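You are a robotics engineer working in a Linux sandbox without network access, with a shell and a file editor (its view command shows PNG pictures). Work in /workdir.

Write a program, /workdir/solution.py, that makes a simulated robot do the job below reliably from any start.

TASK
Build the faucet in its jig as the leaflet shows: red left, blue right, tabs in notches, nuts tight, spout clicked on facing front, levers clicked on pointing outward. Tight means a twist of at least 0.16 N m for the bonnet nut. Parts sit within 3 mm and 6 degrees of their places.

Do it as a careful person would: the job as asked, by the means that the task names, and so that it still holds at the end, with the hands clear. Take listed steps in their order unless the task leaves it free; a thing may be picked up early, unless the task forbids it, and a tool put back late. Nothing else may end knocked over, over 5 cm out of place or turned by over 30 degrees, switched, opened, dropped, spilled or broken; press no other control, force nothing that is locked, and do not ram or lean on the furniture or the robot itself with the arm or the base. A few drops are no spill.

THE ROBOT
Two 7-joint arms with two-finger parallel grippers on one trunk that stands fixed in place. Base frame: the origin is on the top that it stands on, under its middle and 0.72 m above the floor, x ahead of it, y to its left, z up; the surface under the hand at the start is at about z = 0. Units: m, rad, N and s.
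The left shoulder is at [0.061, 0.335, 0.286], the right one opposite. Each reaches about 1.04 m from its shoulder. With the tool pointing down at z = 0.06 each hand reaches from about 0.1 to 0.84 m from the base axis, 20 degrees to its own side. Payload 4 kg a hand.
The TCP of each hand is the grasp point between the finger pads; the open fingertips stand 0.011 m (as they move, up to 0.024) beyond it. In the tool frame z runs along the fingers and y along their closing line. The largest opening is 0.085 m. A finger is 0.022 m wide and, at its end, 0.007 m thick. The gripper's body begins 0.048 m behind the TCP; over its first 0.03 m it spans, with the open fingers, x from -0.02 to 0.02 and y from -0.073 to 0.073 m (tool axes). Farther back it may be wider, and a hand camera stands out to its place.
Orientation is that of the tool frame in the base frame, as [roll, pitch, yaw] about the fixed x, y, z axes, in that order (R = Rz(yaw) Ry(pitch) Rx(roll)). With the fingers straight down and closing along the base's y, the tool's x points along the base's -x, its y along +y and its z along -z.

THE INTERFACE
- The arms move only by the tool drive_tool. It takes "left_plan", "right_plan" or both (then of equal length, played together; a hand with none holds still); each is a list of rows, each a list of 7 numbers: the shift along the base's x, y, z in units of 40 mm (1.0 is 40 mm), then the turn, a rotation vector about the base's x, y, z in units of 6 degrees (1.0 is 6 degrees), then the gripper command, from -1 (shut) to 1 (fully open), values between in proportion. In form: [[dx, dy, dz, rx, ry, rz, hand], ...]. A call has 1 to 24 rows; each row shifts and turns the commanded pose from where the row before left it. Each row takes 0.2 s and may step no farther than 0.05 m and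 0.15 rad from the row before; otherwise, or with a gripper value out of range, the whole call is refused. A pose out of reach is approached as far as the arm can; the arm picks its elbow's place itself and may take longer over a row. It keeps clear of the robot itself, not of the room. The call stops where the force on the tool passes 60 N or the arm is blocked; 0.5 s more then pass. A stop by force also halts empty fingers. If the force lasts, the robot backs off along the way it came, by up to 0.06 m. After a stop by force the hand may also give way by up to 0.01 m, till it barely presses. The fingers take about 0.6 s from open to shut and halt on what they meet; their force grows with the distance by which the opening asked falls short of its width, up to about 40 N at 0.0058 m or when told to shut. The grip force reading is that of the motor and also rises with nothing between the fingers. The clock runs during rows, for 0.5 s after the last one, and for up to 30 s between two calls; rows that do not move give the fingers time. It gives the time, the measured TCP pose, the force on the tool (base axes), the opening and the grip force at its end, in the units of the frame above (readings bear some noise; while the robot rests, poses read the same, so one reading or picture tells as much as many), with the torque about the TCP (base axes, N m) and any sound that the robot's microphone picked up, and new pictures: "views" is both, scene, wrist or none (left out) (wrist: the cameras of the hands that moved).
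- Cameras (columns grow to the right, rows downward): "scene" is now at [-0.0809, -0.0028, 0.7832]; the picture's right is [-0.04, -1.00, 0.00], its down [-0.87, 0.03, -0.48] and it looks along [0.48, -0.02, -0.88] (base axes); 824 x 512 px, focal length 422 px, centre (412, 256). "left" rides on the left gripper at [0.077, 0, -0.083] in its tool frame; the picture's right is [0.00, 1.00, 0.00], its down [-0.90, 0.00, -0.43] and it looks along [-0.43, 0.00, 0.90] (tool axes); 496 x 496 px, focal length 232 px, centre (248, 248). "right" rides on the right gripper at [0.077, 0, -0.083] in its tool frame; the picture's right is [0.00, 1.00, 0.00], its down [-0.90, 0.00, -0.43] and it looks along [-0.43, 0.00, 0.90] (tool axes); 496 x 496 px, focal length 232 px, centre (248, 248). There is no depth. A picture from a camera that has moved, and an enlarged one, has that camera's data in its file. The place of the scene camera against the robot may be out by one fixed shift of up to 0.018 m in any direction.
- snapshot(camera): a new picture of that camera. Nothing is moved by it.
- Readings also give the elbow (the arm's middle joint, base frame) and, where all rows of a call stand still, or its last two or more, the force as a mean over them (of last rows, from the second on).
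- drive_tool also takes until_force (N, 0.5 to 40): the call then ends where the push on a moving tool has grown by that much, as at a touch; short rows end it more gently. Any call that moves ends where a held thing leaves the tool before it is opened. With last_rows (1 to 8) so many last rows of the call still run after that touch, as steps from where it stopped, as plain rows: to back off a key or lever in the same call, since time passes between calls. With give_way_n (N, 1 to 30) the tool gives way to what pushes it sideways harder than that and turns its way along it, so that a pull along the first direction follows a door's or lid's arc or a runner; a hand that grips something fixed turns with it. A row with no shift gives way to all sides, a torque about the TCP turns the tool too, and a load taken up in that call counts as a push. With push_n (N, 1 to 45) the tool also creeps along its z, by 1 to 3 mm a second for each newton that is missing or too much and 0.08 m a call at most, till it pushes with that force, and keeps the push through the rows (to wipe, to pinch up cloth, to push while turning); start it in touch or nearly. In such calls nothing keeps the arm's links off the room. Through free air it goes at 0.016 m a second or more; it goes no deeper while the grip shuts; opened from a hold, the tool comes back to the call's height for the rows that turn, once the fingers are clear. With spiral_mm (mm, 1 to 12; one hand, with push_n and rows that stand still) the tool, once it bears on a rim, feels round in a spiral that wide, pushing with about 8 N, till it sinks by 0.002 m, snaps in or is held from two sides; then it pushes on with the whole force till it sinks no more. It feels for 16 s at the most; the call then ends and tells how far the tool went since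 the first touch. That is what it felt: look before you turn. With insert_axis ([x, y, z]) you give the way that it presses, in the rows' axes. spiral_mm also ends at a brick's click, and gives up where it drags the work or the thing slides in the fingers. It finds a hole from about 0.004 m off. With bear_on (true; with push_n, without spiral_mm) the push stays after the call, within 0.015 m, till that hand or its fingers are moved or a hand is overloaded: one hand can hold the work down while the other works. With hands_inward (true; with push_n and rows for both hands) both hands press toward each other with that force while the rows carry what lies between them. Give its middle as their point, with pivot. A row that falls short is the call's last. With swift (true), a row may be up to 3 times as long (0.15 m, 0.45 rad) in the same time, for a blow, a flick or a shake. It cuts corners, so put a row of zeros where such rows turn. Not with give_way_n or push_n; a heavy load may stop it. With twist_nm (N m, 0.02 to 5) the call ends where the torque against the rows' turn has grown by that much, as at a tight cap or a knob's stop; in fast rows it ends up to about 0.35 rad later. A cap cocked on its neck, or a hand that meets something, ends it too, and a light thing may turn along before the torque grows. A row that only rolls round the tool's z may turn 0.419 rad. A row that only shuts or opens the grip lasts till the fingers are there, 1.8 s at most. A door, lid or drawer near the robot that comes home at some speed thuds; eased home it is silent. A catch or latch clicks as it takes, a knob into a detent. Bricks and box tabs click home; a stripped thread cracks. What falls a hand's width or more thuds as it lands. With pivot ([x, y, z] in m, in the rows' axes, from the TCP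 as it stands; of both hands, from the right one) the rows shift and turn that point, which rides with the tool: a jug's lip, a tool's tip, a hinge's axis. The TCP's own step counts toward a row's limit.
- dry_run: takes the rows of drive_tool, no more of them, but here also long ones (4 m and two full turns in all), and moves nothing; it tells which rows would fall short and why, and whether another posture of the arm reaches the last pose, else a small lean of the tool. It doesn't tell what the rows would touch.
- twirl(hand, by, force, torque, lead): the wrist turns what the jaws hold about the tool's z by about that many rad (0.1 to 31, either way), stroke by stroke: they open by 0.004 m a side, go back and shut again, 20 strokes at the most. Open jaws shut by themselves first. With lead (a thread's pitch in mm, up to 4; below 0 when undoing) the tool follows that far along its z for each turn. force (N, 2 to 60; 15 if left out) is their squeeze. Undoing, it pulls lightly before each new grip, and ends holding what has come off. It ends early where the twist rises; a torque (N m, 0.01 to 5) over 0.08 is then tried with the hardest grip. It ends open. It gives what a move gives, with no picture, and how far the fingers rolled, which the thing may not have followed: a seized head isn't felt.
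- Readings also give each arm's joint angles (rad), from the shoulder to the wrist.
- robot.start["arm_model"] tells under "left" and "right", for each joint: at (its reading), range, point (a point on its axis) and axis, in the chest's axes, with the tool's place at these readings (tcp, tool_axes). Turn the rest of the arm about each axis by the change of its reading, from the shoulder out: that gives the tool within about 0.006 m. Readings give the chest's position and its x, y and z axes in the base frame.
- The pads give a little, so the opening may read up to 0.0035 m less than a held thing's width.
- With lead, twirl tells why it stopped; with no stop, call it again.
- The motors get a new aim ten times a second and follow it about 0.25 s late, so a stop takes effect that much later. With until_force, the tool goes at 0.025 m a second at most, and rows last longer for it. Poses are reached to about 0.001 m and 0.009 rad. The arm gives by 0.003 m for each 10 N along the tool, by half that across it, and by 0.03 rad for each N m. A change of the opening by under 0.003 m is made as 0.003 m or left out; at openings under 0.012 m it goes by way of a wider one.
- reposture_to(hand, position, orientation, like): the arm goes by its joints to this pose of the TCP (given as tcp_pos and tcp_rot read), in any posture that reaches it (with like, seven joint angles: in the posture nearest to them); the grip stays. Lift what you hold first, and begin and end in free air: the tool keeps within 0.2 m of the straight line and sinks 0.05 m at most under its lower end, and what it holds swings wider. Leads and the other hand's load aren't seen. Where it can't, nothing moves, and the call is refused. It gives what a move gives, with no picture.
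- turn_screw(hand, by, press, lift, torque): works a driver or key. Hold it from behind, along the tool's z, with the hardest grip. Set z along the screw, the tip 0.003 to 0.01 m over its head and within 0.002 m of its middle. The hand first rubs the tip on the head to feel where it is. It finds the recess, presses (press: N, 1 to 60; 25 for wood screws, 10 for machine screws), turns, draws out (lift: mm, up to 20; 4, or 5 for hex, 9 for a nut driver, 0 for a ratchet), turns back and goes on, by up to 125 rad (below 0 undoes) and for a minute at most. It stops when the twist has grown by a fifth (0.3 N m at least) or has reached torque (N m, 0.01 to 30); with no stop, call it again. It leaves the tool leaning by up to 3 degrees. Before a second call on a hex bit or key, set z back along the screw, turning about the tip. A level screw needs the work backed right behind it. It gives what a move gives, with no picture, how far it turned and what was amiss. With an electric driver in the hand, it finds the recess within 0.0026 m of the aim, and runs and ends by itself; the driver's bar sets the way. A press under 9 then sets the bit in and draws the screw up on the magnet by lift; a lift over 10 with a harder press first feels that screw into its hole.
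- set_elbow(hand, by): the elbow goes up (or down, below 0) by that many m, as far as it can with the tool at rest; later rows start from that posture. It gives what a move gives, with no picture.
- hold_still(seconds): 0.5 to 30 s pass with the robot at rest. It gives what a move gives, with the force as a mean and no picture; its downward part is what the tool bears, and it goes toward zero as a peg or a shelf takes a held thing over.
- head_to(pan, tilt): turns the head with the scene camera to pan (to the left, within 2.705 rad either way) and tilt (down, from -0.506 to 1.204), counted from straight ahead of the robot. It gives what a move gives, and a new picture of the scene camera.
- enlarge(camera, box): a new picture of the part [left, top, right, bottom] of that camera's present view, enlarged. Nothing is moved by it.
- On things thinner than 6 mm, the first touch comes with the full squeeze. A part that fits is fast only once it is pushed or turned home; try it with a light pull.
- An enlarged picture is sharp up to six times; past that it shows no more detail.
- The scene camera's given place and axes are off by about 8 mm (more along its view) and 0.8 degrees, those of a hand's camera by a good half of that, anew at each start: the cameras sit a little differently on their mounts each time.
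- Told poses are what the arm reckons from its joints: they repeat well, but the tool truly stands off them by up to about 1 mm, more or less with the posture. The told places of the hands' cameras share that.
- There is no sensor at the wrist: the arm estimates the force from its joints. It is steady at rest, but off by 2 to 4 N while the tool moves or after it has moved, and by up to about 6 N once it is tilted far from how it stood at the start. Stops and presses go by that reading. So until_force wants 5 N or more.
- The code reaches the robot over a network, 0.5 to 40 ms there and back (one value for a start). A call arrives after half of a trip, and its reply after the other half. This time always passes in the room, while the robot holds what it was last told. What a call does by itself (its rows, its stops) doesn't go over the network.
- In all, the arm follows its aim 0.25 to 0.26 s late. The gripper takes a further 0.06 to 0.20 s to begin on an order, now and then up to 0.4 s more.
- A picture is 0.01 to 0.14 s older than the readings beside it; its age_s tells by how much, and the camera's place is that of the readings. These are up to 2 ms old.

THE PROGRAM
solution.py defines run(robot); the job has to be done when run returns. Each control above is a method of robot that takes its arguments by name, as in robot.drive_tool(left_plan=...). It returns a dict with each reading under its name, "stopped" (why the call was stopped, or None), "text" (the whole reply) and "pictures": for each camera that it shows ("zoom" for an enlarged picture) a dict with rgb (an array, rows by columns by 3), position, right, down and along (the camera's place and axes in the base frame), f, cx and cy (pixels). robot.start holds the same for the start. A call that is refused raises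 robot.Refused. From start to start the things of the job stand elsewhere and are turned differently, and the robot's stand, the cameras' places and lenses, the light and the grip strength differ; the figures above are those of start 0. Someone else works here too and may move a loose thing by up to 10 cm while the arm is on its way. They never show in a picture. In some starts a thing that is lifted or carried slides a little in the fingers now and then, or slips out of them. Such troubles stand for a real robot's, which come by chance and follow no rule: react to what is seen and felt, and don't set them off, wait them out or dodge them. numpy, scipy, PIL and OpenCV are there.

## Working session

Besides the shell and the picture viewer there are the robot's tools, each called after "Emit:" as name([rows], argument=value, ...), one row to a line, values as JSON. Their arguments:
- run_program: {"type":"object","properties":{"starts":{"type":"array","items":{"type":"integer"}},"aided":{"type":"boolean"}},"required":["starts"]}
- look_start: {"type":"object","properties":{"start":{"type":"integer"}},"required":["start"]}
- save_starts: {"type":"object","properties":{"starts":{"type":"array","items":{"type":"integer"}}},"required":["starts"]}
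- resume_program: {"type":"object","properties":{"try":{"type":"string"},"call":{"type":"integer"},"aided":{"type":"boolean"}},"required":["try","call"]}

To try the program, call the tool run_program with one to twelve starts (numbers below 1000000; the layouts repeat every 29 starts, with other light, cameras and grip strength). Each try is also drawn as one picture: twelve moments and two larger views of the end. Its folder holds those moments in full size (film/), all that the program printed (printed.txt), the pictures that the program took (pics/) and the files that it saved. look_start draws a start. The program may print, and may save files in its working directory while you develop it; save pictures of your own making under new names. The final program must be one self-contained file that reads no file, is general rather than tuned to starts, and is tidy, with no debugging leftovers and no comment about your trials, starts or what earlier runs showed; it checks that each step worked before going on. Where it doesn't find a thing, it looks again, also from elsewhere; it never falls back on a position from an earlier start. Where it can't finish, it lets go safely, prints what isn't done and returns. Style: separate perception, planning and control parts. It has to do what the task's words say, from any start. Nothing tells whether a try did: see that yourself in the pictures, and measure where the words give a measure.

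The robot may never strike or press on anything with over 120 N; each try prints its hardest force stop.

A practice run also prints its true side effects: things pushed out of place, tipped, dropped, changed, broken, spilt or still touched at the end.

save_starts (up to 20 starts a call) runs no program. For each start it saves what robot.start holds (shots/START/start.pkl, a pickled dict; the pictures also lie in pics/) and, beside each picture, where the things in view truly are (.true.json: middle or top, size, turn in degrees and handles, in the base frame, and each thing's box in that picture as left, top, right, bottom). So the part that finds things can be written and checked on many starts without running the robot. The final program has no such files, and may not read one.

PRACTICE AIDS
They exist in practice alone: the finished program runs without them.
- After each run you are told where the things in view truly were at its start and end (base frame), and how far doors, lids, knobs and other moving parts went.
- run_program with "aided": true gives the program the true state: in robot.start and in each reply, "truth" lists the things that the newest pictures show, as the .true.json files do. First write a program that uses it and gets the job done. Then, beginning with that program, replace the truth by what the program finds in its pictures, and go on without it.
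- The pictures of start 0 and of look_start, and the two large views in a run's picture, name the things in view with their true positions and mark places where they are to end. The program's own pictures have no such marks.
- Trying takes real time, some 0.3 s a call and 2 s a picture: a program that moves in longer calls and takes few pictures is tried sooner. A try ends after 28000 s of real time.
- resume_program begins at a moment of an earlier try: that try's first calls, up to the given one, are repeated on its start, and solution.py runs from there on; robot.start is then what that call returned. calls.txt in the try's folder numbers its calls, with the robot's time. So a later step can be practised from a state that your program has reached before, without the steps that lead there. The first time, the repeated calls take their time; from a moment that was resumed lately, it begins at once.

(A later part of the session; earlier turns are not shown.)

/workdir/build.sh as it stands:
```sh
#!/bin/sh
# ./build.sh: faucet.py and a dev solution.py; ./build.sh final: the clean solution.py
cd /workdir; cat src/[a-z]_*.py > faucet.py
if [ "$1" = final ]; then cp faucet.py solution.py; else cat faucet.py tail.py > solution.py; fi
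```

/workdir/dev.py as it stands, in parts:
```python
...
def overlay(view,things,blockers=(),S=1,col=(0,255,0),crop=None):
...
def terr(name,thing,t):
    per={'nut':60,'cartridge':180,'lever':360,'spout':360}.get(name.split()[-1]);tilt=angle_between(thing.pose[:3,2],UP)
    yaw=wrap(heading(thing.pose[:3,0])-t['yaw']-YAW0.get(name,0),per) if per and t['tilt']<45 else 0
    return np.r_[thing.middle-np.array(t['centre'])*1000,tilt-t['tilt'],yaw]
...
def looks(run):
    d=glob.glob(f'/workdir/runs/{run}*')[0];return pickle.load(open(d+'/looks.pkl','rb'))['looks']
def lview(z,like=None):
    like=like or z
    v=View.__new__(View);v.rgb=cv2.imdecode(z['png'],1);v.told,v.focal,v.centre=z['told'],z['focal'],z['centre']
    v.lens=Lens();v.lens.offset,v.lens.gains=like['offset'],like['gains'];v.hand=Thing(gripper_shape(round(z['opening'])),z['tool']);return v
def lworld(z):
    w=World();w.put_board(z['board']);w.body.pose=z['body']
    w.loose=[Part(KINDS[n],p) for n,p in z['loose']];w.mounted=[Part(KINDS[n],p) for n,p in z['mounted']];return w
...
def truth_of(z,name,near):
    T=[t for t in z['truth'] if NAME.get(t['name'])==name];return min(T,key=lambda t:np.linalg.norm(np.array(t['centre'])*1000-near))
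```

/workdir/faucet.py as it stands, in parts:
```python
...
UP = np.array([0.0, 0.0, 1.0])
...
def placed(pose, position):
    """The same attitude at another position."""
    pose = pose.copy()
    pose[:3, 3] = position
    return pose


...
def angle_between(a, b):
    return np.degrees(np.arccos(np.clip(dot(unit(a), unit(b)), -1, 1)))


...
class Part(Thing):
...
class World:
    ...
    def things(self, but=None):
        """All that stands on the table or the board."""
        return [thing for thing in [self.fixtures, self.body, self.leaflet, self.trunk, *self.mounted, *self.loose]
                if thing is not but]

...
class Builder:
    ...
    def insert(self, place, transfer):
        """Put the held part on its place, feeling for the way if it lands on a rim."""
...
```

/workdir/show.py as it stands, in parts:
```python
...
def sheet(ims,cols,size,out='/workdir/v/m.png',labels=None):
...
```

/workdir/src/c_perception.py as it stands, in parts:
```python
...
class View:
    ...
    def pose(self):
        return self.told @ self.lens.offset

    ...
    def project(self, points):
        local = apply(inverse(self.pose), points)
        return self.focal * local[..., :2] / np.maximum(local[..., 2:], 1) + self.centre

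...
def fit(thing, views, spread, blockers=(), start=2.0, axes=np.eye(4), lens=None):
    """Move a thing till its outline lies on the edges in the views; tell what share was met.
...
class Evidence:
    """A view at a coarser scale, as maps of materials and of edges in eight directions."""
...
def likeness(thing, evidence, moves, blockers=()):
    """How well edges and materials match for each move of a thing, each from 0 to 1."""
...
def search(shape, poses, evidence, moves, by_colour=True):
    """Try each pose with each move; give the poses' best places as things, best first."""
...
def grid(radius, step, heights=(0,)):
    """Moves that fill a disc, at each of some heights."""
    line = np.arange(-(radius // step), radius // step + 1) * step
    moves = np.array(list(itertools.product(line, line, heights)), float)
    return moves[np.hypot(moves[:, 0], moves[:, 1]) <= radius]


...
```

```bash
cd /workdir && cat tail.py dev.py lg.sh t_plan.py show.py; ls runs; ls
```

```text
# ---- dev tail ----
import pickle, time, sys, os, traceback
np.set_printoptions(precision=1, suppress=True, linewidth=200)
_D = dict(depth=0, calls=0, looks=[], truth=None, b=None, t0=time.time(), wait=0.0, f=None, marks=[])
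_NAME = {'red cartridge':'red valve cartridge','blue cartridge':'blue valve cartridge','ring':'packing ring','nut':'bonnet nut','bell':'handle bell','collar':'spout collar','rod':'lift rod','spout':'gooseneck spout','red lever':'red dot lever','blue lever':'blue dot lever'}
_YAW0 = {'red cartridge':90,'blue cartridge':90,'spout':-90,'red lever':180}
def _log(*a):
    if _D['f'] is None: _D['f'] = open('log.txt', 'w')
    _D['f'].write('%4d ' % _D['calls'] + ' ' * _D['depth'] + ' '.join(str(round(x, 2)) if isinstance(x, (float, np.floating)) else str(x) for x in a) + '\n'); _D['f'].flush()
def _pp(p): return np.r_[p[:3, 3], lean(p), heading(p[:3, 0])]
def _terr(part, pose=None):
    T = [t for t in _D['truth'] or [] if t['name'] == _NAME[part.kind.name]]
    if not T: return ''
    p = Thing(part.shape, part.pose if pose is None else pose); n = part.kind.name
    t = min(T, key=lambda t: np.linalg.norm(np.array(t['centre']) * 1000 - p.middle))
    per = {'nut':60,'cartridge':180,'lever':360,'spout':360}.get(n.split()[-1])
    yaw = wrap(heading(p.pose[:3, 0]) - t['yaw'] - _YAW0.get(n, 0), per) if per and t['tilt'] < 45 else 0
    return 'ERR' + str(np.r_[p.middle - np.array(t['centre']) * 1000, lean(p.pose) - t['tilt'], yaw])
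class _Proxy:
    def __init__(s, r): s._r = r; s.start = r.start; s.Refused = r.Refused; _D['truth'] = r.start.get('truth')
    def __getattr__(s, n):
        f = getattr(s._r, n)
        def call(**k):
            t = time.time(); _D['calls'] += 1
            try: r = f(**k)
            except Exception as e: _log('REFUSED', n, e); raise
            _D['wait'] += time.time() - t
            if r.get('pictures') and 'truth' in r: _D['truth'] = r['truth']
            if n == 'dry_run': _log('dry_run', r['text'][:300].replace('\n', ' | '))
            elif n != 'enlarge':
                h = k.get('hand') or ('left' if 'left_plan' in k else 'right')
                ex = [l for l in r['text'].splitlines() if l.startswith('heard') or 'reach' in l or 'felt' in l or 'note' in l]
                if r.get('stopped') or ex or len(k) > 1:
                    _log('.', n, {a: b for a, b in k.items() if 'plan' not in a and a not in ('hand', 'insert_axis')}, 't', r['time_s'], np.array(r[h + '_tcp_pos']) * 1000, 'F', np.array(r[h + '_ft_force']), 'w', r[h + '_opening'] * 1000, str(r.get('stopped'))[:70], [e[:150] for e in ex] or '')
            return r
        return call
def _wrap(owner, name, before=None, after=None):
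    f = getattr(owner, name) if owner else globals()[name]
    def g(*a, **k):
        if before: _log(name, *before(*a, **k))
        _D['depth'] += bool(before); t = time.process_time()
        try: r = f(*a, **k)
        except Setback as e:
            if not getattr(e, 'seen', 0): e.seen = 1; _log('SETBACK', name, e)
            raise
        finally: _D['depth'] -= bool(before)
        if after:
            x = after(r, *a, **k)
            if x is not None: _log('<' + name, *x, '(%.1fs)' % (time.process_time() - t) if time.process_time() - t > 1 else '')
        return r
    setattr(owner, name, g) if owner else globals().__setitem__(name, g)
def _snap(b):
    w = b.world
    return dict(board=w.board.pose.copy(), body=w.body.pose.copy(), loose=[(p.kind.name, p.pose.copy()) for p in w.loose], mounted=[(p.kind.name, p.pose.copy()) for p in w.mounted],
                held=b.held and (b.held.kind.name, b.in_hand.copy()), offset=b.arm.lens.offset.copy(), gains=b.arm.lens.gains.copy(), hand=b.arm.hand, filled=list(b.filled), calls=_D['calls'])
def _look(v, arm, *a, **k):
    tag = [f.name for f in traceback.extract_stack() if f.name not in ('g', '_look')][-4:]
    _D['looks'].append(dict(png=cv2.imencode('.png', v.rgb, [16, 1])[1], told=v.told, focal=v.focal, centre=v.centre, tool=arm.pose, opening=arm.opening, tag=tag, truth=_D['truth'], **_snap(_D['b'])))
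    return [len(_D['looks']) - 1, arm.state]
_wrap(Arm, 'look', after=_look)
_init = Builder.__init__
def _binit(s, r): _init(s, r); _D['b'] = s
Builder.__init__ = _binit
def _mark(b, place): _D['marks'].append(_snap(b)); return [place.name, '=' * 20, 't', b.arm.reply['time_s'], 'cpu', time.process_time(), 'wait', _D['wait']]
_wrap(Builder, 'fill', before=_mark)
for _n in ('survey', 'inspect', 'examine', 'take', 'set_down', 'insert', 'drive_home', 'press', 'rework', 'make_safe', 'learn_kit', 'review'):
    if hasattr(Builder, _n): _wrap(Builder, _n, before=lambda *a, **k: [])
_wrap(Builder, 'take', after=lambda r, b, p, g, o: ['opening', b.arm.opening, 'of', g.width])
_wrap(Builder, 'examine', after=lambda r, b, p, pl: ['off place', np.array(pl.error(b.world, p.pose)), 'fast', p.fast, _terr(p)])
_wrap(Builder, 'push_on', after=lambda r, b, pl, *a: ['at', np.array(pl.error(b.world, b.arm.pose @ b.in_hand))])
_wrap(Builder, 'hold_at', after=lambda r, b, pose: ['miss', (b.arm.pose @ b.in_hand - pose)[:3, 3], rotation_vector(b.arm.pose @ b.in_hand @ inverse(pose))])
_wrap(None, 'locate', after=lambda r, kind, views, *a, **k: [kind.name, r[0], *([_pp(r[1].pose), _terr(r[1])] if r[1] else [])])
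_wrap(None, 'find_board', after=lambda r, w, *a: [r, _pp(w.board.pose)])
_wrap(None, 'calibrate', after=lambda r, w, c, *a: [r, _pp(w.body.pose), _pp(w.board.pose), c[0].lens.offset[:3, 3], rotation_vector(c[0].lens.offset)])
_wrap(None, 'refit_body', after=lambda r, w, *a, **k: [r, _pp(w.body.pose)])
_wrap(None, 'spot_parts', before=lambda *a, **k: [], after=lambda r, *a, **k: [[p.kind.name for p in r]])
_wrap(None, 'quality', after=lambda r, p, *a, **k: [r, _pp(p.pose), _terr(p) if isinstance(p, Part) else ''] if sys._getframe(2).f_code.co_name != 'fit_in_hand' else None)
def _fih(r, p, v, *a):
    c = inverse(v.hand.pose) @ p.pose @ inverse(_D['b'].in_hand); o = _D['b'].in_hand[:3, 3]
    return [r, 'change', apply(c, o) - o, rotation_vector(c), _terr(p)]
_wrap(None, 'fit_in_hand', after=_fih)
def _ps(r, w, reach, p, *a):
    t = r[0]
    return ['mounts', r[1], 'cost', t.cost, 'pitch', t.grasp.pitch, 'open', t.opening, t.release, reach.state(p.pose @ t.grasp.pose), reach.state(t.goal @ t.grasp.pose)] if t else ['NONE']
_wrap(None, 'plan_step', after=_ps)
_wrap(None, 'plan_route', after=lambda r, *a: None if r is not None else ['NONE', a[2], a[3]])
_mv = Arm.move
def _move(arm, pose, *a, **k):
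    if sys._getframe(1).f_code.co_name != 'settle': return _mv(arm, pose, *a, **k)
    p0, a0 = arm.pose, to_pose(arm.aim); r = _mv(arm, pose, *a, **k); p1 = arm.pose
    _log('settle asked', (pose - a0)[:3, 3].round(1), rotation_vector(pose @ inverse(a0)), 'got', (p1 - p0)[:3, 3], rotation_vector(p1 @ inverse(p0)), 'lag', (p1 - pose)[:3, 3], rotation_vector(p1 @ inverse(pose)))
    return r
Arm.move = _move
_run = run
def run(robot):
    try:
        if os.path.exists('/workdir/hook.py'): exec(open('/workdir/hook.py').read(), globals())
        _run(_Proxy(robot))
    except Exception: _log(traceback.format_exc()); print(traceback.format_exc()[-600:])
    finally:
        _log('END cpu', time.process_time(), 'wait', _D['wait'], 'real', time.time() - _D['t0'])
        pickle.dump(dict(looks=_D['looks'], marks=_D['marks']), open('looks.pkl', 'wb'))
import sys,pickle,time;sys.path.insert(0,'/workdir')
from faucet import *
from show import sheet
np.set_printoptions(precision=2,suppress=True,linewidth=170)
def load(run): return pickle.load(open(f'/workdir/runs/{run}/rec.pkl','rb'))
def mkview(z,lens):
    hand=None
    if 'tp' in z:
        T=np.eye(4);T[:3,:3]=z['tR'];T[:3,3]=z['tp']*1000;hand=Thing(gripper_shape(round(z.get('opening',.085)*1000)),T)
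    return View(z,lens,hand)
def overlay(view,things,blockers=(),S=1,col=(0,255,0),crop=None):
    im=cv2.resize(view.rgb,None,fx=S,fy=S,interpolation=cv2.INTER_CUBIC)
    for t in things:
        o=Outline(t,view,[b for b in blockers if b is not t],count=int(500*S))
        for u in view.project(apply(t.pose,o.points)):
            cv2.circle(im,tuple(np.round(((u+.5)*S-.5)*16).astype(int)),8,col,-1,cv2.LINE_AA,4)
    if crop is not None:
        u=(view.project(crop[0])*S).astype(int);h=int(crop[1]/view.pixel_size(crop[0])*S)
        im=np.pad(im,((h,h),(h,h),(0,0)))[max(u[1],0):u[1]+2*h,max(u[0],0):u[0]+2*h]
    return im
KINDS=make_kinds()
NAME={'red valve cartridge':'red cartridge','blue valve cartridge':'blue cartridge','packing ring':'ring','bonnet nut':'nut','handle bell':'bell','spout collar':'collar','lift rod':'rod','gooseneck spout':'spout','red dot lever':'red lever','blue dot lever':'blue lever'}
YAW0={'red cartridge':90,'blue cartridge':90,'spout':-90,'red lever':180}
def terr(name,thing,t):
    per={'nut':60,'cartridge':180,'lever':360,'spout':360}.get(name.split()[-1]);tilt=angle_between(thing.pose[:3,2],UP)
    yaw=wrap(heading(thing.pose[:3,0])-t['yaw']-YAW0.get(name,0),per) if per and t['tilt']<45 else 0
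    return np.r_[thing.middle-np.array(t['centre'])*1000,tilt-t['tilt'],yaw]
def tpose(name,t):
    P=turn(z=t['yaw']+YAW0.get(name,0));return placed(P,np.array(t['centre'])*1000-apply(P,KINDS[name].shape.middle))
def gains(views,board):
    c=[]
    for v in views:
        P=apply(board.pose,np.array(list(itertools.product(range(-300,301,20),range(-120,121,20),[12.]))));P=P[v.covers(P)]
        c.append(sample(v.rgb,v.project(P)[None])[0])
    c=np.concatenate(c).astype(float);m=np.median(c/c.mean(1,keepdims=True),0);return (1/m).astype('f4'),np.median(c,0)
import glob
def looks(run):
    d=glob.glob(f'/workdir/runs/{run}*')[0];return pickle.load(open(d+'/looks.pkl','rb'))['looks']
def lview(z,like=None):
    like=like or z
    v=View.__new__(View);v.rgb=cv2.imdecode(z['png'],1);v.told,v.focal,v.centre=z['told'],z['focal'],z['centre']
    v.lens=Lens();v.lens.offset,v.lens.gains=like['offset'],like['gains'];v.hand=Thing(gripper_shape(round(z['opening'])),z['tool']);return v
def lworld(z):
    w=World();w.put_board(z['board']);w.body.pose=z['body']
    w.loose=[Part(KINDS[n],p) for n,p in z['loose']];w.mounted=[Part(KINDS[n],p) for n,p in z['mounted']];return w
def held(z): return Part(KINDS[z['held'][0]],z['tool']@z['held'][1])
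def lreach(z,s=1): return Reach(pickle.load(open(f'/workdir/shots/{s%29}/start.pkl','rb')),z['hand'])
def truth_of(z,name,near):
    T=[t for t in z['truth'] if NAME.get(t['name'])==name];return min(T,key=lambda t:np.linalg.norm(np.array(t['centre'])*1000-near))
#!/bin/bash
# lg.sh run from-pattern [lines] : compact log
f=$(ls -d /workdir/runs/$1*|head -1)/log.txt
grep -v "settle a\|dry_run every\|refit_body${LOOKS:+XX}" $f | { [ -n "$LOOKS" ] && cat || grep -v "<look"; } | sed 's/stopped in row [0-9]* ([a-z]* hand): //; s/the force on the tool changed by.*/TOUCH/; s/drive_tool //; s/  */ /g; s/\[ /[/g' | cut -c1-170 | sed -n "/$2/,\$p" | head -${3:-60}
from dev import *
import json
LOC=pickle.load(open('loc.pkl','rb'))
def layout(s):
    T={}
    for c in ['scene','left','right']:
        for x in json.load(open(f'shots/{s}/pics/000_{c}.true.json'))['things']: T[x['name'],tuple(x['centre'])]=x
    T=list(T.values());b=[t for t in T if 'board' in t['name']][0]
    w=World();w.put_board(shift(b['centre'][0]*1000,b['centre'][1]*1000)@turn(z=b['yaw']))
    for t in T:
        n=NAME.get(t['name'])
        if not n: continue
        k=KINDS[n];c=np.array(t['centre'])*1000;loc=apply(inverse(w.board.pose),c)
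        if t['tilt']<1: P=tpose(n,t);P[2,3]=round(t['foot_top_z'][0]*1000)
        else:
            if 'lever' in n: A=turn(z=t['yaw']+YAW0.get(n,0))@turn(y=t['tilt'])
            elif 'cart' in n: A=turn(z=t['yaw']+90)@turn(y=90)@turn(z=90)
            else: A=w.board.pose@turn(z=-90 if loc[1]<-135 else 180)@turn(y=t['tilt'])
            P=placed(A,0);P=placed(P,c-apply(P,k.shape.middle))
        for o in LOC:
            if o[0]==s%29 and o[2]==n and o[4]['tilt']>3 and np.linalg.norm(np.array(o[4]['centre'])*1000-c)<3: P=o[3]
        w.loose.append(Part(k,P))
    return w
if __name__=='__main__':
  for s in map(int,sys.argv[1:]):
    w=layout(s);st=pickle.load(open(f'shots/{s}/start.pkl','rb'));reach=Reach(st,'left' if w.body.pose[1,1]<0 else 'right');out=[];t0=time.time()
    for place in [p for step in leaflet_steps() for p in step]:
        c=[p for p in w.loose if p.kind.name==place.kind]
        if not c: out.append(place.name+' unseen');continue
        part=min(c,key=lambda p:np.linalg.norm(p.middle-(w.body.pose@place.home)[:3,3]));o=''
        for k in range(4):
            tr,m=plan_step(w,reach,part,place)
            if tr is None: o+=' NONE';break
            if not m or tr.cost>4 or k: o+=f" {'M' if m else 'S'}{tr.cost:.0f}/p{tr.grasp.pitch}/t{angle_between((part.pose@tr.grasp.pose)[:3,2],-UP):.0f}/g{(tr.opening-tr.grasp.width)/2:.0f},{(tr.release-tr.grasp.width)/2:.0f}"
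            part.pose=tr.goal;part.staged=True
            if m: break
        part.pose=w.body.pose@place.home;w.loose.remove(part);w.mounted.append(part)
        if o: out.append(place.name+o)
    print(s,round(time.time()-t0),'; '.join(out),flush=True)
import sys,pickle,numpy as np,cv2
def sheet(ims,cols,size,out='/workdir/v/m.png',labels=None):
    o=[]
    for k,i in enumerate(ims):
        i=cv2.resize(np.ascontiguousarray(i),(size,int(i.shape[0]*size/i.shape[1])),interpolation=cv2.INTER_AREA if i.shape[1]>size else cv2.INTER_CUBIC)
        if labels: cv2.putText(i,str(labels[k]),(3,12),0,.42,(255,255,0))
        o.append(i)
    h=max(i.shape[0] for i in o)
    M=np.zeros((h*((len(o)+cols-1)//cols),size*cols,3),'u1')
    for k,i in enumerate(o): M[h*(k//cols):h*(k//cols)+i.shape[0],size*(k%cols):size*(k%cols+1)]=i
    cv2.imwrite(out,M[...,::-1])
if __name__=='__main__':
    R=pickle.load(open(sys.argv[1]+'/rec.pkl','rb'))
    idx=eval(sys.argv[4]) if len(sys.argv)>4 else range(len(R))
    sheet([R[i]['rgb'] for i in idx],int(sys.argv[2]),int(sys.argv[3]),labels=[f"{i} {R[i]['tag']}" for i in idx])
003_start1
004_start1
005_start1
006_start1
007_start1
008_start1
009_start1
010_start1
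011_start1
012_start1
013_start1
014_start1
015_start1
016_start1
017_start1
018_start0
018_start10
018_start11
018_start13
018_start19
018_start24
018_start3
018_start7
019_start1
020_start1
020_start2
020_start4
__pycache__
build.sh
d1.npy
dev.py
faucet.py
lens.pkl
lg.sh
lib.py
loc.pkl
m2.py
m3.py
m4.py
meas.py
mont.py
pics
runs
shots
show.py
side.pkl
solution.py
src
start0
t
t_cal.py
t_col.py
t_dbg.py
t_loc.py
t_mat.py
t_plan.py
t_shape.py
t_side.py
t_sp.py
t_sur.py
tab.py
tail.py
v
```

View /workdir/v/m.png

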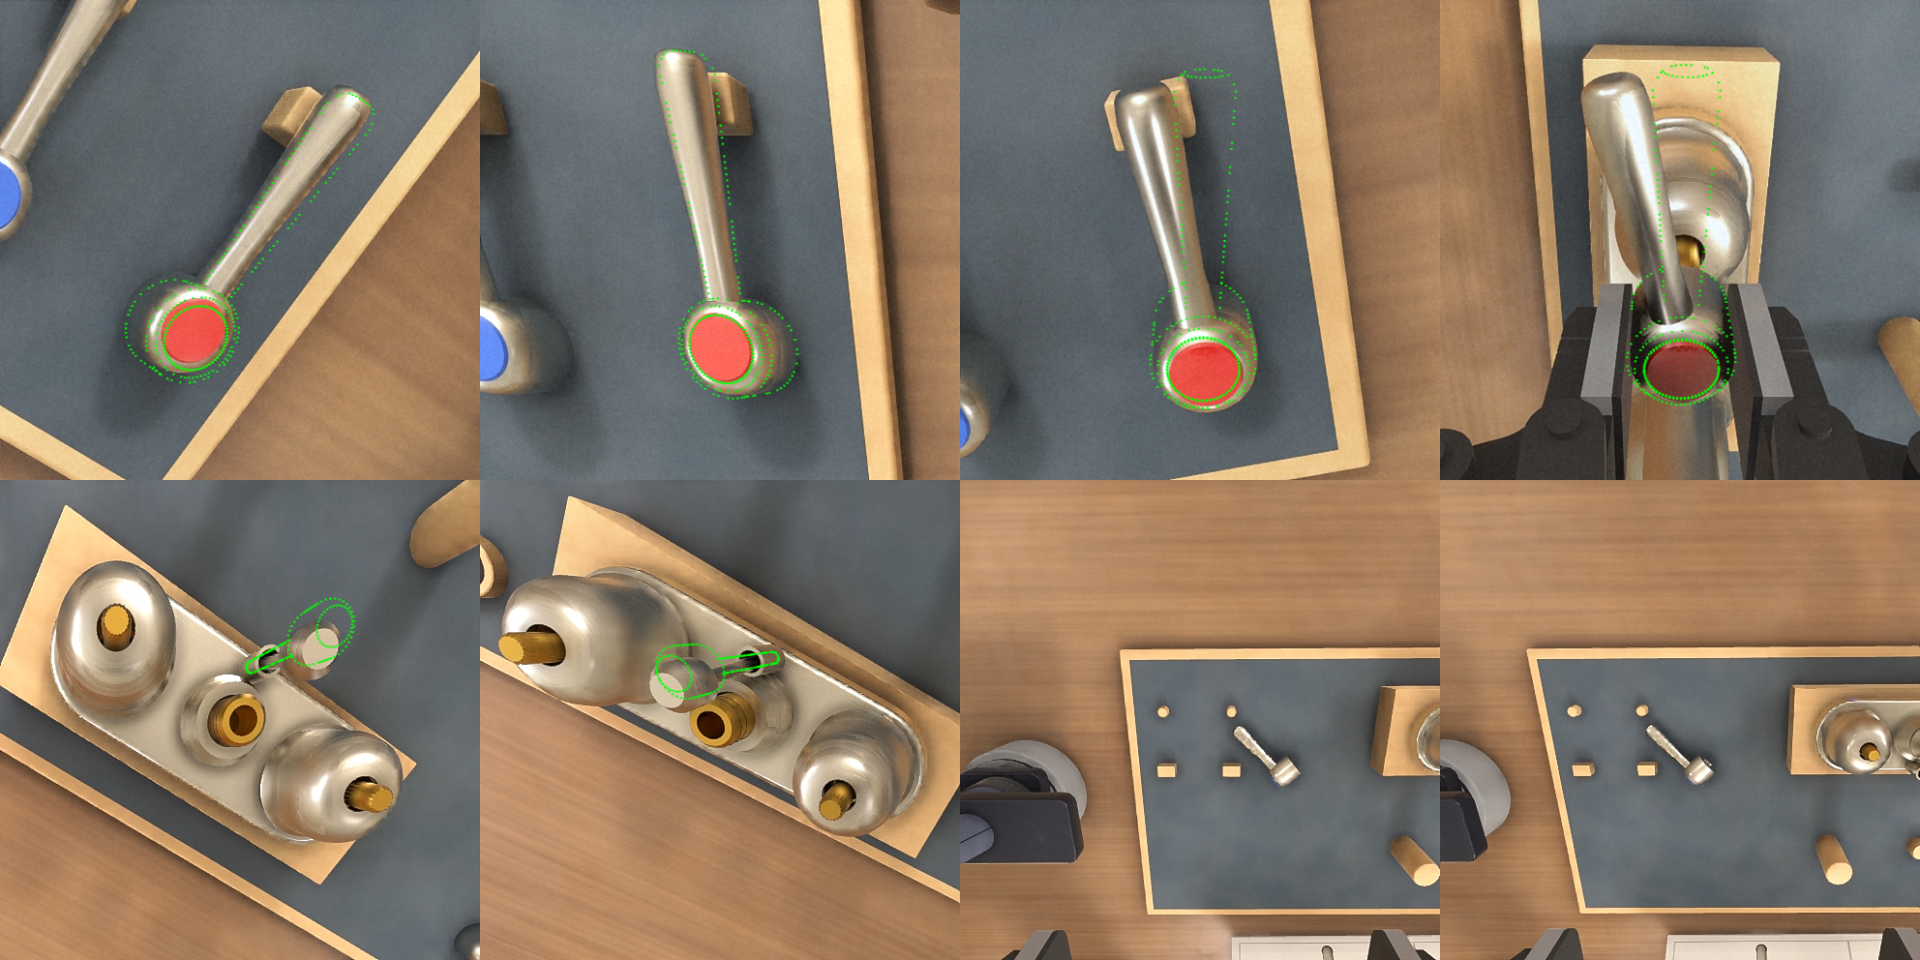

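```bash
cd /workdir && ./lg.sh 020_start2 "left cartridge" 70
```

```text
 32 fill left cartridge ==================== t 50.5 cpu 14.12 wait 60.9
 32 inspect
 37 <locate red cartridge 0.56 [594.9 -50.4 12.5 0. 31.3] ERR[-0.1 -0.4 0.5 0. 0.3] (1.1s)
 38 <plan_step mounts True cost 0.27 pitch 0 open 22.8 22.8 [594.9 -50.4 70.5 0. 0. 151.3] [471. 61.7 122. 0. 0. 210. ] 
 38 take
 41 <quality 0.62 [595.1 -50.4 12.5 0.1 31.2] ERR[0. -0.4 0.5 0.1 0.2] 
 45 . {'until_force': 9} t 76.7 [595.2 -50.4 70.4] F [-1. -1.5 0.7] w 22.8 None 
 46 <take opening 8.8 of 8.8 
 48 insert
 51 <fit_in_hand 0.83 change [0.2 0.2 0.2] [0. 0.2 -0.7] ERR[0.3 0.2 -0. 0.1 0.8] 
 55 <hold_at miss [-0.1 0.1 -0.3] [0. -0.2 -0.3] 
 56 . {'until_force': 6} t 88.4 [470.8 62. 141. ] F [-1.4 -1.3 1.4] w 8.8 TOUCH
 56 <push_on at [0.1 18. 0.2 -0.3] 
 56 drive_home
 57 . {'until_force': 18} t 90.8 [471. 61.9 136.1] F [-1.6 0.4 -0.1] w 8.8 TOUCH
 59 examine
 65 <locate red cartridge 0.63 [470.9 61.5 77.4 0. 88.9] ERR[-0.1 -0.5 0.4 0. -0.1] 
 65 <examine off place [0.8 13.3 0. -1.2] fast False ERR[-0.1 -0.5 0.4 0. -0.1] (3.5s)
 65 press
 73 . {'until_force': 35} t 113.3 [474.1 59.4 158.6] F [-2.1 1.1 1.3] w 0.0 TOUCH
 74 examine
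 80 <locate red cartridge 0.53 [469.6 62.8 75.1 6.4 89.2] ERR[0.1 -0.4 -0.1 0.4 0.2] 
 80 <examine off place [0.9 11.2 6.3 -0.8] fast False ERR[0.1 -0.4 -0.1 0.4 0.2] (3.5s)
 80 press
 86 . {'until_force': 40} t 131.3 [474.8 58.3 158.3] F [-0.5 -0.1 2.5] w 0.0 TOUCH
 87 . {'push_n': 45} t 133.8 [474.8 58.2 157.8] F [-11.3 6.9 44.3] w 0.0 None 
 88 examine
 96 <locate red cartridge 0.67 [469.8 62.7 74.2 6.9 88.6] ERR[0.5 -0.6 0. 0.9 -1.4] 
 96 <examine off place [1.1 10.4 6.8 -1. ] fast False ERR[0.5 -0.6 0. 0.9 -1.4] (3.1s)
 96 press
 103 . {'until_force': 40} t 154.0 [475.1 57.8 157.9] F [-1.6 -0.2 4. ] w 0.0 TOUCH
 104 . {'push_n': 45} t 156.6 [475.5 57.8 157.2] F [-12.2 7.5 43.8] w 0.0 None 
 105 examine
 114 <locate red cartridge 0.68 [470.4 62.6 74.4 6.2 89.8] ERR[-0.4 -0.7 0.2 0.2 -0.2] 
 114 <examine off place [1. 10.3 6.2 0.2] fast False ERR[-0.4 -0.7 0.2 0.2 -0.2] (3.4s)
 114 rework
 114 take
 117 <quality 0.63 [470.4 62.4 74.4 6.1 89.8] ERR[-0.3 -0.9 0.3 0.1 -0.2] 
 119 . {'until_force': 9} t 174.3 [474.1 58.3 131.6] F [-0.7 0.4 -0.3] w 22.8 None 
 124 <take opening 8.8 of 8.8 
 126 <hold_at miss [-0.1 0. -0.4] [0.3 0.1 -0.1] 
 127 . {'until_force': 6} t 180.9 [470.8 61.8 131.5] F [-0.9 -0.4 -1.3] w 8.8 TOUCH
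 127 <push_on at [0.1 10.2 0.4 -0.1] 
 127 drive_home
 128 . {'until_force': 18} t 182.8 [471.5 61.4 130.6] F [1. -1.6 -0.5] w 8.8 TOUCH
 130 examine
 136 <locate red cartridge 0.65 [470.5 62.6 72.9 3.2 89.6] ERR[-0.1 -0.4 -0.2 0.2 -0.4] 
 136 <examine off place [0.1 8.9 3.1 -0.5] fast False ERR[-0.1 -0.4 -0.2 0.2 -0.4] (2.0s)
 136 press
 144 . {'until_force': 35} t 201.4 [473.4 60.5 156.2] F [-3.3 -0.7 3.4] w 0.0 TOUCH
 145 examine
 151 <locate red cartridge 0.65 [469.5 63.1 72.5 5.7 90. ] ERR[-0.2 0.2 0.3 0.7 -0. ] 
 151 <examine off place [1. 8.5 5.6 0.2] fast False ERR[-0.2 0.2 0.3 0.7 -0. ] (3.7s)
 151 press
 159 . {'until_force': 40} t 220.5 [474.8 59. 156. ] F [-1.9 0.1 1.5] w 0.0 TOUCH
 160 . {'push_n': 45} t 223.1 [474.9 58.9 154.9] F [-13.7 8.4 45.1] w 0.0 None 
 161 examine
 169 <locate red cartridge 0.63 [470. 62.8 71.6 5.3 91.3] ERR[0.2 0. 0.5 0.3 0.3] 
 169 <examine off place [0.9 7.7 5.2 1.5] fast False ERR[0.2 0. 0.5 0.3 0.3] (3.6s)
 169 press
 177 . {'until_force': 40} t 243.8 [474.3 59.4 155.1] F [-1. 0.1 3.7] w 0.0 TOUCH
 178 . {'push_n': 45} t 246.3 [474.9 59.3 154.3] F [-11.5 8.2 44.3] w 0.0 None 
 179 examine
 187 <locate red cartridge 0.61 [470.2 62.2 71. 4.9 91.3] ERR[0.3 -0.2 -0.1 -0.1 0.3] 
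 187 <examine off place [0.7 6.9 4.8 1.6] fast False ERR[0.3 -0.2 -0.1 -0.1 0.3] (2.1s)
 187 rework
 187 take
 190 <quality 0.7 [470.3 62.5 71. 4.9 91.3] ERR[0.3 -0.1 -0.1 -0.1 0.3] 
 196 . {'until_force': 9} t 264.9 [474.8 59.3 128.2] F [-0.3 0. 1.2] w 22.8 None 
 201 <take opening 8.8 of 8.8 
```

```bash
cd /workdir && LOOKS=1 ./lg.sh 020_start4 "fill left lever" 62; grep -h "<locate" runs/020_start[14]/log.txt runs/019*/log.txt | awk '{n=$3; q=$4; if($3=="red"||$3=="blue"){n=$4;q=$5}; if (q>0.2) a[n]=a[n]" "q} END{for(k in a) print k, a[k]}'
```

```text
 618 fill left lever ==================== t 946.6 cpu 112.15 wait 1880.83
 618 inspect
 621 <look 104 [182. 148.8 184.7 -0.3 -0.1 119.8] 
 623 <look 105 [37.9 149.7 184.9 -0.5 -0.2 90. ] 
 623 <locate red lever 0.35 [135.7 76.6 9.6 0. -102. ] ERR[-4.4 -0. -1.8 0. -12. ] 
 624 <plan_step mounts True cost 1.2 pitch 0 open 36.8 36.8 [135.7 76.6 39.7 -0. 0. 78. ] [471.6 62.7 143.8 0.1 -0. 180.9] 
 624 take
 630 <look 106 [135.2 76.9 84.1 -0.3 0.1 77.7] 
 630 <quality 0.43 [135.3 77.8 9.7 0.1 -100.5] ERR[-4.1 1.1 -1.7 0.1 -10.5] 
 636 . {'until_force': 9} t 969.0 [134.9 78.4 39.7] F [0.3 -1.6 -0.6] w 36.7 None 
 641 <take opening 22.4 of 22.8 
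 643 insert
 647 <look 107 [472.4 63.5 165.5 0.2 -0.5 180.7] 
 647 <fit_in_hand 0.54 change [-0.2 0.2 -0.3] [-0.1 -0.6 -0.7] ERR[-0.2 -5.1 -1.3 -0.9 -11.7] 
 651 <hold_at miss [0.3 0.3 -0.2] [0. 0.1 0.4] 
 652 . {'until_force': 6} t 986.7 [471.8 62.4 141.5] F [-2. -1.3 -1. ] w 22.4 None 
 652 <push_on at [0.9 -1.6 0.2 0.4] 
 652 drive_home
 653 . {'until_force': 12} t 988.2 [471.9 62.3 141.4] F [-1.3 -1. -0.7] w 22.0 TOUCH
 655 examine
 659 <look 108 [436.6 62.8 203. 0.2 -0. 150.1] 
 663 <look 109 [341.1 62.4 202.7 0.3 0.2 119.9] 
 663 <refit_body 0.55 [420. 61.9 0.3 0.1 -179.5] 
 663 <locate red lever 0.57 [471.1 61.8 112.9 5.3 18.8] ERR[-0.5 0.6 -1.3 0.3 0.8] 
 663 <examine off place [0.4 -0.9 5.5 18.5] fast False ERR[-0.5 0.6 -1.3 0.3 0.8] (7.4s)
 663 rework
 663 take
 667 <look 110 [475.2 68.4 188.9 -4.3 3. 179. ] 
 667 <quality 0.65 [471. 61.6 113. 5.2 18.1] ERR[-0.5 0. -1.2 0.2 0.1] 
 673 . {'until_force': 9} t 1016.0 [473.6 63.1 143.8] F [-0.5 -0.5 -1.2] w 36.3 None 
 677 <take opening 22.4 of 22.8 
 681 <hold_at miss [0.4 0.1 0. ] [0.2 -0.2 0. ] 
 682 . {'until_force': 6} t 1023.3 [470.3 62.2 144. ] F [3.4 -0.8 1.5] w 22.4 None 
 682 <push_on at [0. -1.6 0.2 0. ] 
 682 drive_home
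 683 . {'until_force': 12} t 1024.9 [470.2 62.2 144. ] F [1.8 -0.6 0.8] w 22.4 TOUCH
 685 examine
 692 <look 111 [339.6 62.2 204.6 0.1 0.6 149.7] 
 694 <look 112 [387.5 158.5 205. -0.5 0.1 180. ] 
 694 <refit_body 0.51 [420.5 62.3 0. 0.1 179.8] 
 694 <locate red lever 0.46 [471.2 62.3 112.7 3.9 0.1] ERR[0. -0.2 -1.1 -1.1 0.1] 
 694 <examine off place [0.4 -0.9 4. 0.4] fast False ERR[0. -0.2 -1.1 -1.1 0.1] (7.2s)
 694 press
 703 . {'until_force': 35} t 1053.7 [471.8 62.5 158.6] F [-2.4 0. 2.5] w 0.0 TOUCH
 704 examine
 708 <look 113 [437.6 64. 209. 0. -0. 150.3] 
 714 <look 114 [341.2 63.9 208.7 0.1 0. 120.2] 
 714 <refit_body 0.58 [419.6 62.4 -0.2 0.1 -179.5] 
 714 <locate red lever 0.64 [470.8 63. 110.3 0. 0.8] ERR[-0. 0.3 -2.1 0. 0.8] 
 714 <examine off place [0.5 -3. 0.1 0.3] fast True ERR[-0. 0.3 -2.1 0. 0.8] (8.2s)
 714 press
 723 . {'until_force': 40} t 1083.2 [470.8 62. 158.3] F [-0.4 -0.4 0.6] w 0.0 TOUCH
 724 . {'push_n': 45} t 1085.7 [470.9 61.8 158.1] F [-11.7 6.6 44.6] w 0.0 None 
 725 examine
 730 <look 115 [435.4 63.7 184.6 0.3 0.1 150.1] 
 734 <look 116 [387.3 157.8 208.6 -0.3 0. 179.9] 
 734 <refit_body 0.54 [420.6 62. -0.2 0.1 -179.5] 
 734 <locate red lever 0.41 [471.3 62.4 111.4 0. 0.6] ERR[0.5 -0.4 -1. 0. 0.6] 
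 734 <examine off place [0.2 -1.9 0.1 0.1] fast True ERR[0.5 -0.4 -1. 0. 0.6] (8.6s)
 734 fill right lever ==================== t 1101.7 cpu 145.26 wait 2147.89
 734 inspect
 737 <look 117 [193.4 101.3 184.5 -0.1 0. 179.8] 
bell  0.23 0.48 0.58 0.47 0.6 0.63 0.57 0.64 0.58 0.6 0.62 0.63 0.58 0.59 0.53 0.48 0.29 0.46 0.45 0.46 0.47 0.45 0.44 0.29 0.44 0.48 0.48 0.61 0.4 0.64 0.65 0.52 0.25 0.57 0.46 0.45 0.55
rod  0.66 0.76 0.75 0.66 0.67 0.66 0.71 0.42 0.56 0.71 0.68
nut  0.59 0.58 0.68 0.37 0.68 0.38 0.58 0.58 0.53 0.55 0.58 0.54 0.34 0.47 0.45 0.59 0.54 0.59 0.63 0.66 0.62 0.58 0.59 0.63 0.65 0.64 0.65
cartridge  0.5 0.44 0.61 0.6 0.63 0.63 0.45 0.44 0.44 0.46 0.44 0.57 0.52 0.58 0.57 0.48 0.53 0.59 0.61 0.7 0.63 0.63
ring  0.78 0.72 0.77 0.62 0.81 0.62 0.73 0.73 0.84 0.75 0.22 0.25 0.74 0.58 0.67 0.81 0.72 0.77 0.71 0.8 0.68 0.79 0.57
spout  0.45 0.45 0.43 0.46 0.48 0.37 0.35 0.3
lever  0.61 0.63 0.63 0.61 0.43 0.61 0.59 0.61 0.6 0.64 0.35 0.57 0.46 0.64 0.41 0.47 0.6 0.55 0.62 0.57
collar  0.69 0.33 0.32 0.31 0.77 0.47 0.71 0.36 0.37 0.35 0.33 0.34 0.34 0.67 0.35 0.35 0.73 0.43 0.68 0.31 0.33 0.35
```

```bash
cd /workdir && export OPENBLAS_NUM_THREADS=1 && ./build.sh && cat > t/a.py <<'E'
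import sys;sys.path.insert(0,'/workdir')
from dev import *
L=looks('020_start4');z=L[105];w=lworld(z);views=[lview(L[104]),lview(z)]
part=[p for p in w.loose if p.kind.name=='red lever'][0];kind=part.kind;t=truth_of(z,'red lever',part.middle)
print(t, terr('red lever',part,t))
poses=[part.pose]+[placed(p,part.middle-p[:3,:3]@kind.shape.middle) for p in kind.rests]
pixel=max(0.6,kind.shape.radius/50);print(pixel)
ev=[Evidence(v,part.middle,pixel) for v in views]
f=search(kind.shape,poses,ev,grid(9,max(1.5*pixel,9/12),np.arange(-12,13,2.4)))
ims=[]
for th in f[:8]:
    e,s=likeness(th,ev,np.zeros((1,3)));p=Part(kind,th.pose);e0=terr('red lever',p,t)
    sh=fit(p,views,[3,3,3,6,6,10],w.things(but=part),start=2.5*pixel)
    print(e,s,e0,'->',round(sh,2),terr('red lever',p,t),likeness(p,ev,np.zeros((1,3)))[1])
    if len(ims)<8: ims+=[overlay(v,[p]) for v in views]
sheet(ims,4,480)
E
python3 t/a.py
```

```text
{'name': 'red dot lever', 'centre': [0.135, 0.053, 0.024], 'size': [0.071, 0.023, 0.024], 'yaw': 90.0, 'tilt': 0, 'foot_top_z': [0.012, 0.037]} [-0.64  0.41 -0.14  0.   -0.72]
0.7429933456353285
[0.72] [0.89] [ 0.47 -0.71 -2.54  0.   -0.72] -> 0.61 [ 0.56 -0.51 -1.75  0.73 -0.02] [0.9]
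[0.72] [0.92] [ 0.47 -0.71 -2.54  0.    0.  ] -> 0.61 [ 0.58 -0.51 -1.76  0.77 -0.03] [0.91]
[0.62] [0.77] [ 3.81  2.64 -9.74 15.   10.  ] -> 0.56 [ 2.32  2.52 -6.85 12.07  5.24] [0.86]
[0.63] [0.79] [ 0.47  2.64 -7.34 15.    0.  ] -> 0.57 [ 0.03 -0.   -2.81  2.44 -0.9 ] [0.88]
[0.64] [0.78] [ 3.81  0.41 -2.54  0.   10.  ] -> 0.5 [ 3.26  0.32 -3.18  3.92  7.67] [0.81]
[0.62] [0.77] [ -2.87   2.64  -9.74  15.   -10.  ] -> 0.57 [-1.61  2.46 -6.67 11.92 -4.43] [0.84]
[0.61] [0.68] [ -3.99  -0.71  -2.54   0.   -10.  ] -> 0.51 [ -4.46  -0.48  -0.73   2.71 -12.11] [0.7]
[0.57] [0.79] [  3.81   7.1  -12.14  28.    10.  ] -> 0.5 [ 3.21  4.43 -9.05 18.61  7.76] [0.81]
```

```bash
cd /workdir && export OPENBLAS_NUM_THREADS=1 && cat > t/a.py <<'E'
import sys;sys.path.insert(0,'/workdir')
from dev import *
ims=[]
for run in ['020_start4','020_start1']:
  L=looks(run)
  for i,z in enumerate(L):
    if 'inspect' in z['tag'] or 'take' in z['tag']:
        w=lworld(z);v=lview(z)
        for p in w.loose:
            if 'lever' in p.kind.name and np.linalg.norm(v.project(p.middle)-v.centre*0-np.array(v.rgb.shape[:2])/2)<40:
                t=truth_of(z,p.kind.name,p.middle);print(run,i,z['tag'],t,p.pose[:3,3],angle_between(v.eye-p.middle,UP))
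                q=Part(p.kind,p.pose.copy());q.pose[2,3]=12;sh=fit(q,[v],[3,3,.01,.01,.01,3],start=1.5);print(sh,q.pose[:3,3])
                ims.append(overlay(v,[q],S=2,crop=(q.middle,45)))
sheet(ims[:8],4,480)
E
python3 t/a.py
```

```text
020_start4 104 ['fill', 'fetch', 'inspect', 'close_views'] {'name': 'red dot lever', 'centre': [0.135, 0.053, 0.024], 'size': [0.071, 0.023, 0.024], 'yaw': 90.0, 'tilt': 0, 'foot_top_z': [0.012, 0.037]} [134.66  77.58  11.3 ] 21.17833057653988
0.682237627302959 [136.57  76.45  12.  ]
020_start4 105 ['fill', 'fetch', 'inspect', 'close_views'] {'name': 'red dot lever', 'centre': [0.135, 0.053, 0.024], 'size': [0.071, 0.023, 0.024], 'yaw': 90.0, 'tilt': 0, 'foot_top_z': [0.012, 0.037]} [134.66  77.58  11.3 ] 21.456833970695637
0.7165647073616256 [134.36  77.33  12.  ]
020_start4 106 ['build', 'fill', 'fetch', 'take'] {'name': 'red dot lever', 'centre': [0.135, 0.053, 0.024], 'size': [0.071, 0.023, 0.024], 'yaw': 90.0, 'tilt': 0, 'foot_top_z': [0.012, 0.037]} [135.66  76.64   9.63] 19.769416609375998
0.6561329971952143 [135.09  76.55  12.  ]
020_start4 110 ['build', 'fill', 'rework', 'take'] {'name': 'red dot lever', 'centre': [0.495, 0.07, 0.125], 'size': [0.071, 0.023, 0.024], 'yaw': -162.0, 'tilt': 5, 'foot_top_z': [0.109, 0.14]} [471.1   61.83 112.93] 23.349578362282024
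0.1635693372654069 [473.04  63.16  12.  ]
020_start4 117 ['fill', 'fetch', 'inspect', 'close_views'] {'name': 'blue dot lever', 'centre': [0.195, 0.053, 0.024], 'size': [0.071, 0.023, 0.024], 'yaw': -90.0, 'tilt': 0, 'foot_top_z': [0.012, 0.037]} [194.39  77.57  12.19] 20.651773584160583
0.6575193982730243 [195.07  77.68  12.  ]
020_start4 118 ['fill', 'fetch', 'inspect', 'close_views'] {'name': 'blue dot lever', 'centre': [0.195, 0.053, 0.024], 'size': [0.071, 0.023, 0.024], 'yaw': -90.0, 'tilt': 0, 'foot_top_z': [0.012, 0.037]} [194.39  77.57  12.19] 20.347531728602373
0.6532034631441374 [195.03  75.87  12.  ]
020_start4 119 ['build', 'fill', 'fetch', 'take'] {'name': 'blue dot lever', 'centre': [0.195, 0.053, 0.024], 'size': [0.071, 0.023, 0.024], 'yaw': -90.0, 'tilt': 0, 'foot_top_z': [0.012, 0.037]} [194.86  77.06  10.29] 20.173727233998473
0.6867738147656725 [195.17  76.14  12.  ]
020_start1 101 ['fill', 'fetch', 'inspect', 'close_views'] {'name': 'red dot lever', 'centre': [0.135, 0.053, 0.024], 'size': [0.071, 0.023, 0.024], 'yaw': 90.0, 'tilt': 0, 'foot_top_z': [0.012, 0.037]} [134.74  76.72  10.76] 19.60676214830453
0.6830824152574447 [135.41  76.05  12.  ]
020_start1 102 ['fill', 'fetch', 'inspect', 'close_views'] {'name': 'red dot lever', 'centre': [0.135, 0.053, 0.024], 'size': [0.071, 0.023, 0.024], 'yaw': 90.0, 'tilt': 0, 'foot_top_z': [0.012, 0.037]} [134.74  76.72  10.76] 19.83491997694943
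0.7111563352755013 [134.69  77.1   12.  ]
020_start1 103 ['build', 'fill', 'fetch', 'take'] {'name': 'red dot lever', 'centre': [0.135, 0.053, 0.024], 'size': [0.071, 0.023, 0.024], 'yaw': 90.0, 'tilt': 0, 'foot_top_z': [0.012, 0.037]} [135.03  76.72  10.5 ] 20.861517243240993
0.7011168867018432 [135.18  76.16  12.  ]
020_start1 109 ['fill', 'fetch', 'inspect', 'close_views'] {'name': 'blue dot lever', 'centre': [0.195, 0.053, 0.024], 'size': [0.071, 0.023, 0.024], 'yaw': -90.0, 'tilt': 0, 'foot_top_z': [0.012, 0.037]} [194.74  76.69  10.88] 20.397541584499177
0.6250464830080519 [195.49  77.01  12.  ]
020_start1 110 ['fill', 'fetch', 'inspect', 'close_views'] {'name': 'blue dot lever', 'centre': [0.195, 0.053, 0.024], 'size': [0.071, 0.023, 0.024], 'yaw': -90.0, 'tilt': 0, 'foot_top_z': [0.012, 0.037]} [194.74  76.69  10.88] 21.030539211542017
0.6514622943293353 [194.71  75.85  12.  ]
020_start1 111 ['build', 'fill', 'fetch', 'take'] {'name': 'blue dot lever', 'centre': [0.195, 0.053, 0.024], 'size': [0.071, 0.023, 0.024], 'yaw': -90.0, 'tilt': 0, 'foot_top_z': [0.012, 0.037]} [195.02  76.72  10.27] 20.952145341902057
0.708145758915404 [195.17  76.09  12.  ]
020_start1 112 ['fill', 'fetch', 'inspect', 'close_views'] {'name': 'blue dot lever', 'centre': [0.227, 0.041, 0.021], 'size': [0.071, 0.023, 0.024], 'yaw': 131.0, 'tilt': 90, 'foot_top_z': [0.006, 0.036]} [195.35  76.88 136.22] 19.555119960143788
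0.13585917422489646 [193.88  78.71  12.  ]
020_start1 113 ['fill', 'fetch', 'inspect', 'close_views'] {'name': 'blue dot lever', 'centre': [0.227, 0.041, 0.021], 'size': [0.071, 0.023, 0.024], 'yaw': 131.0, 'tilt': 90, 'foot_top_z': [0.006, 0.036]} [195.35  76.88 136.22] 16.105155896457845
0.16485272504924123 [194.72  77.84  12.  ]
```

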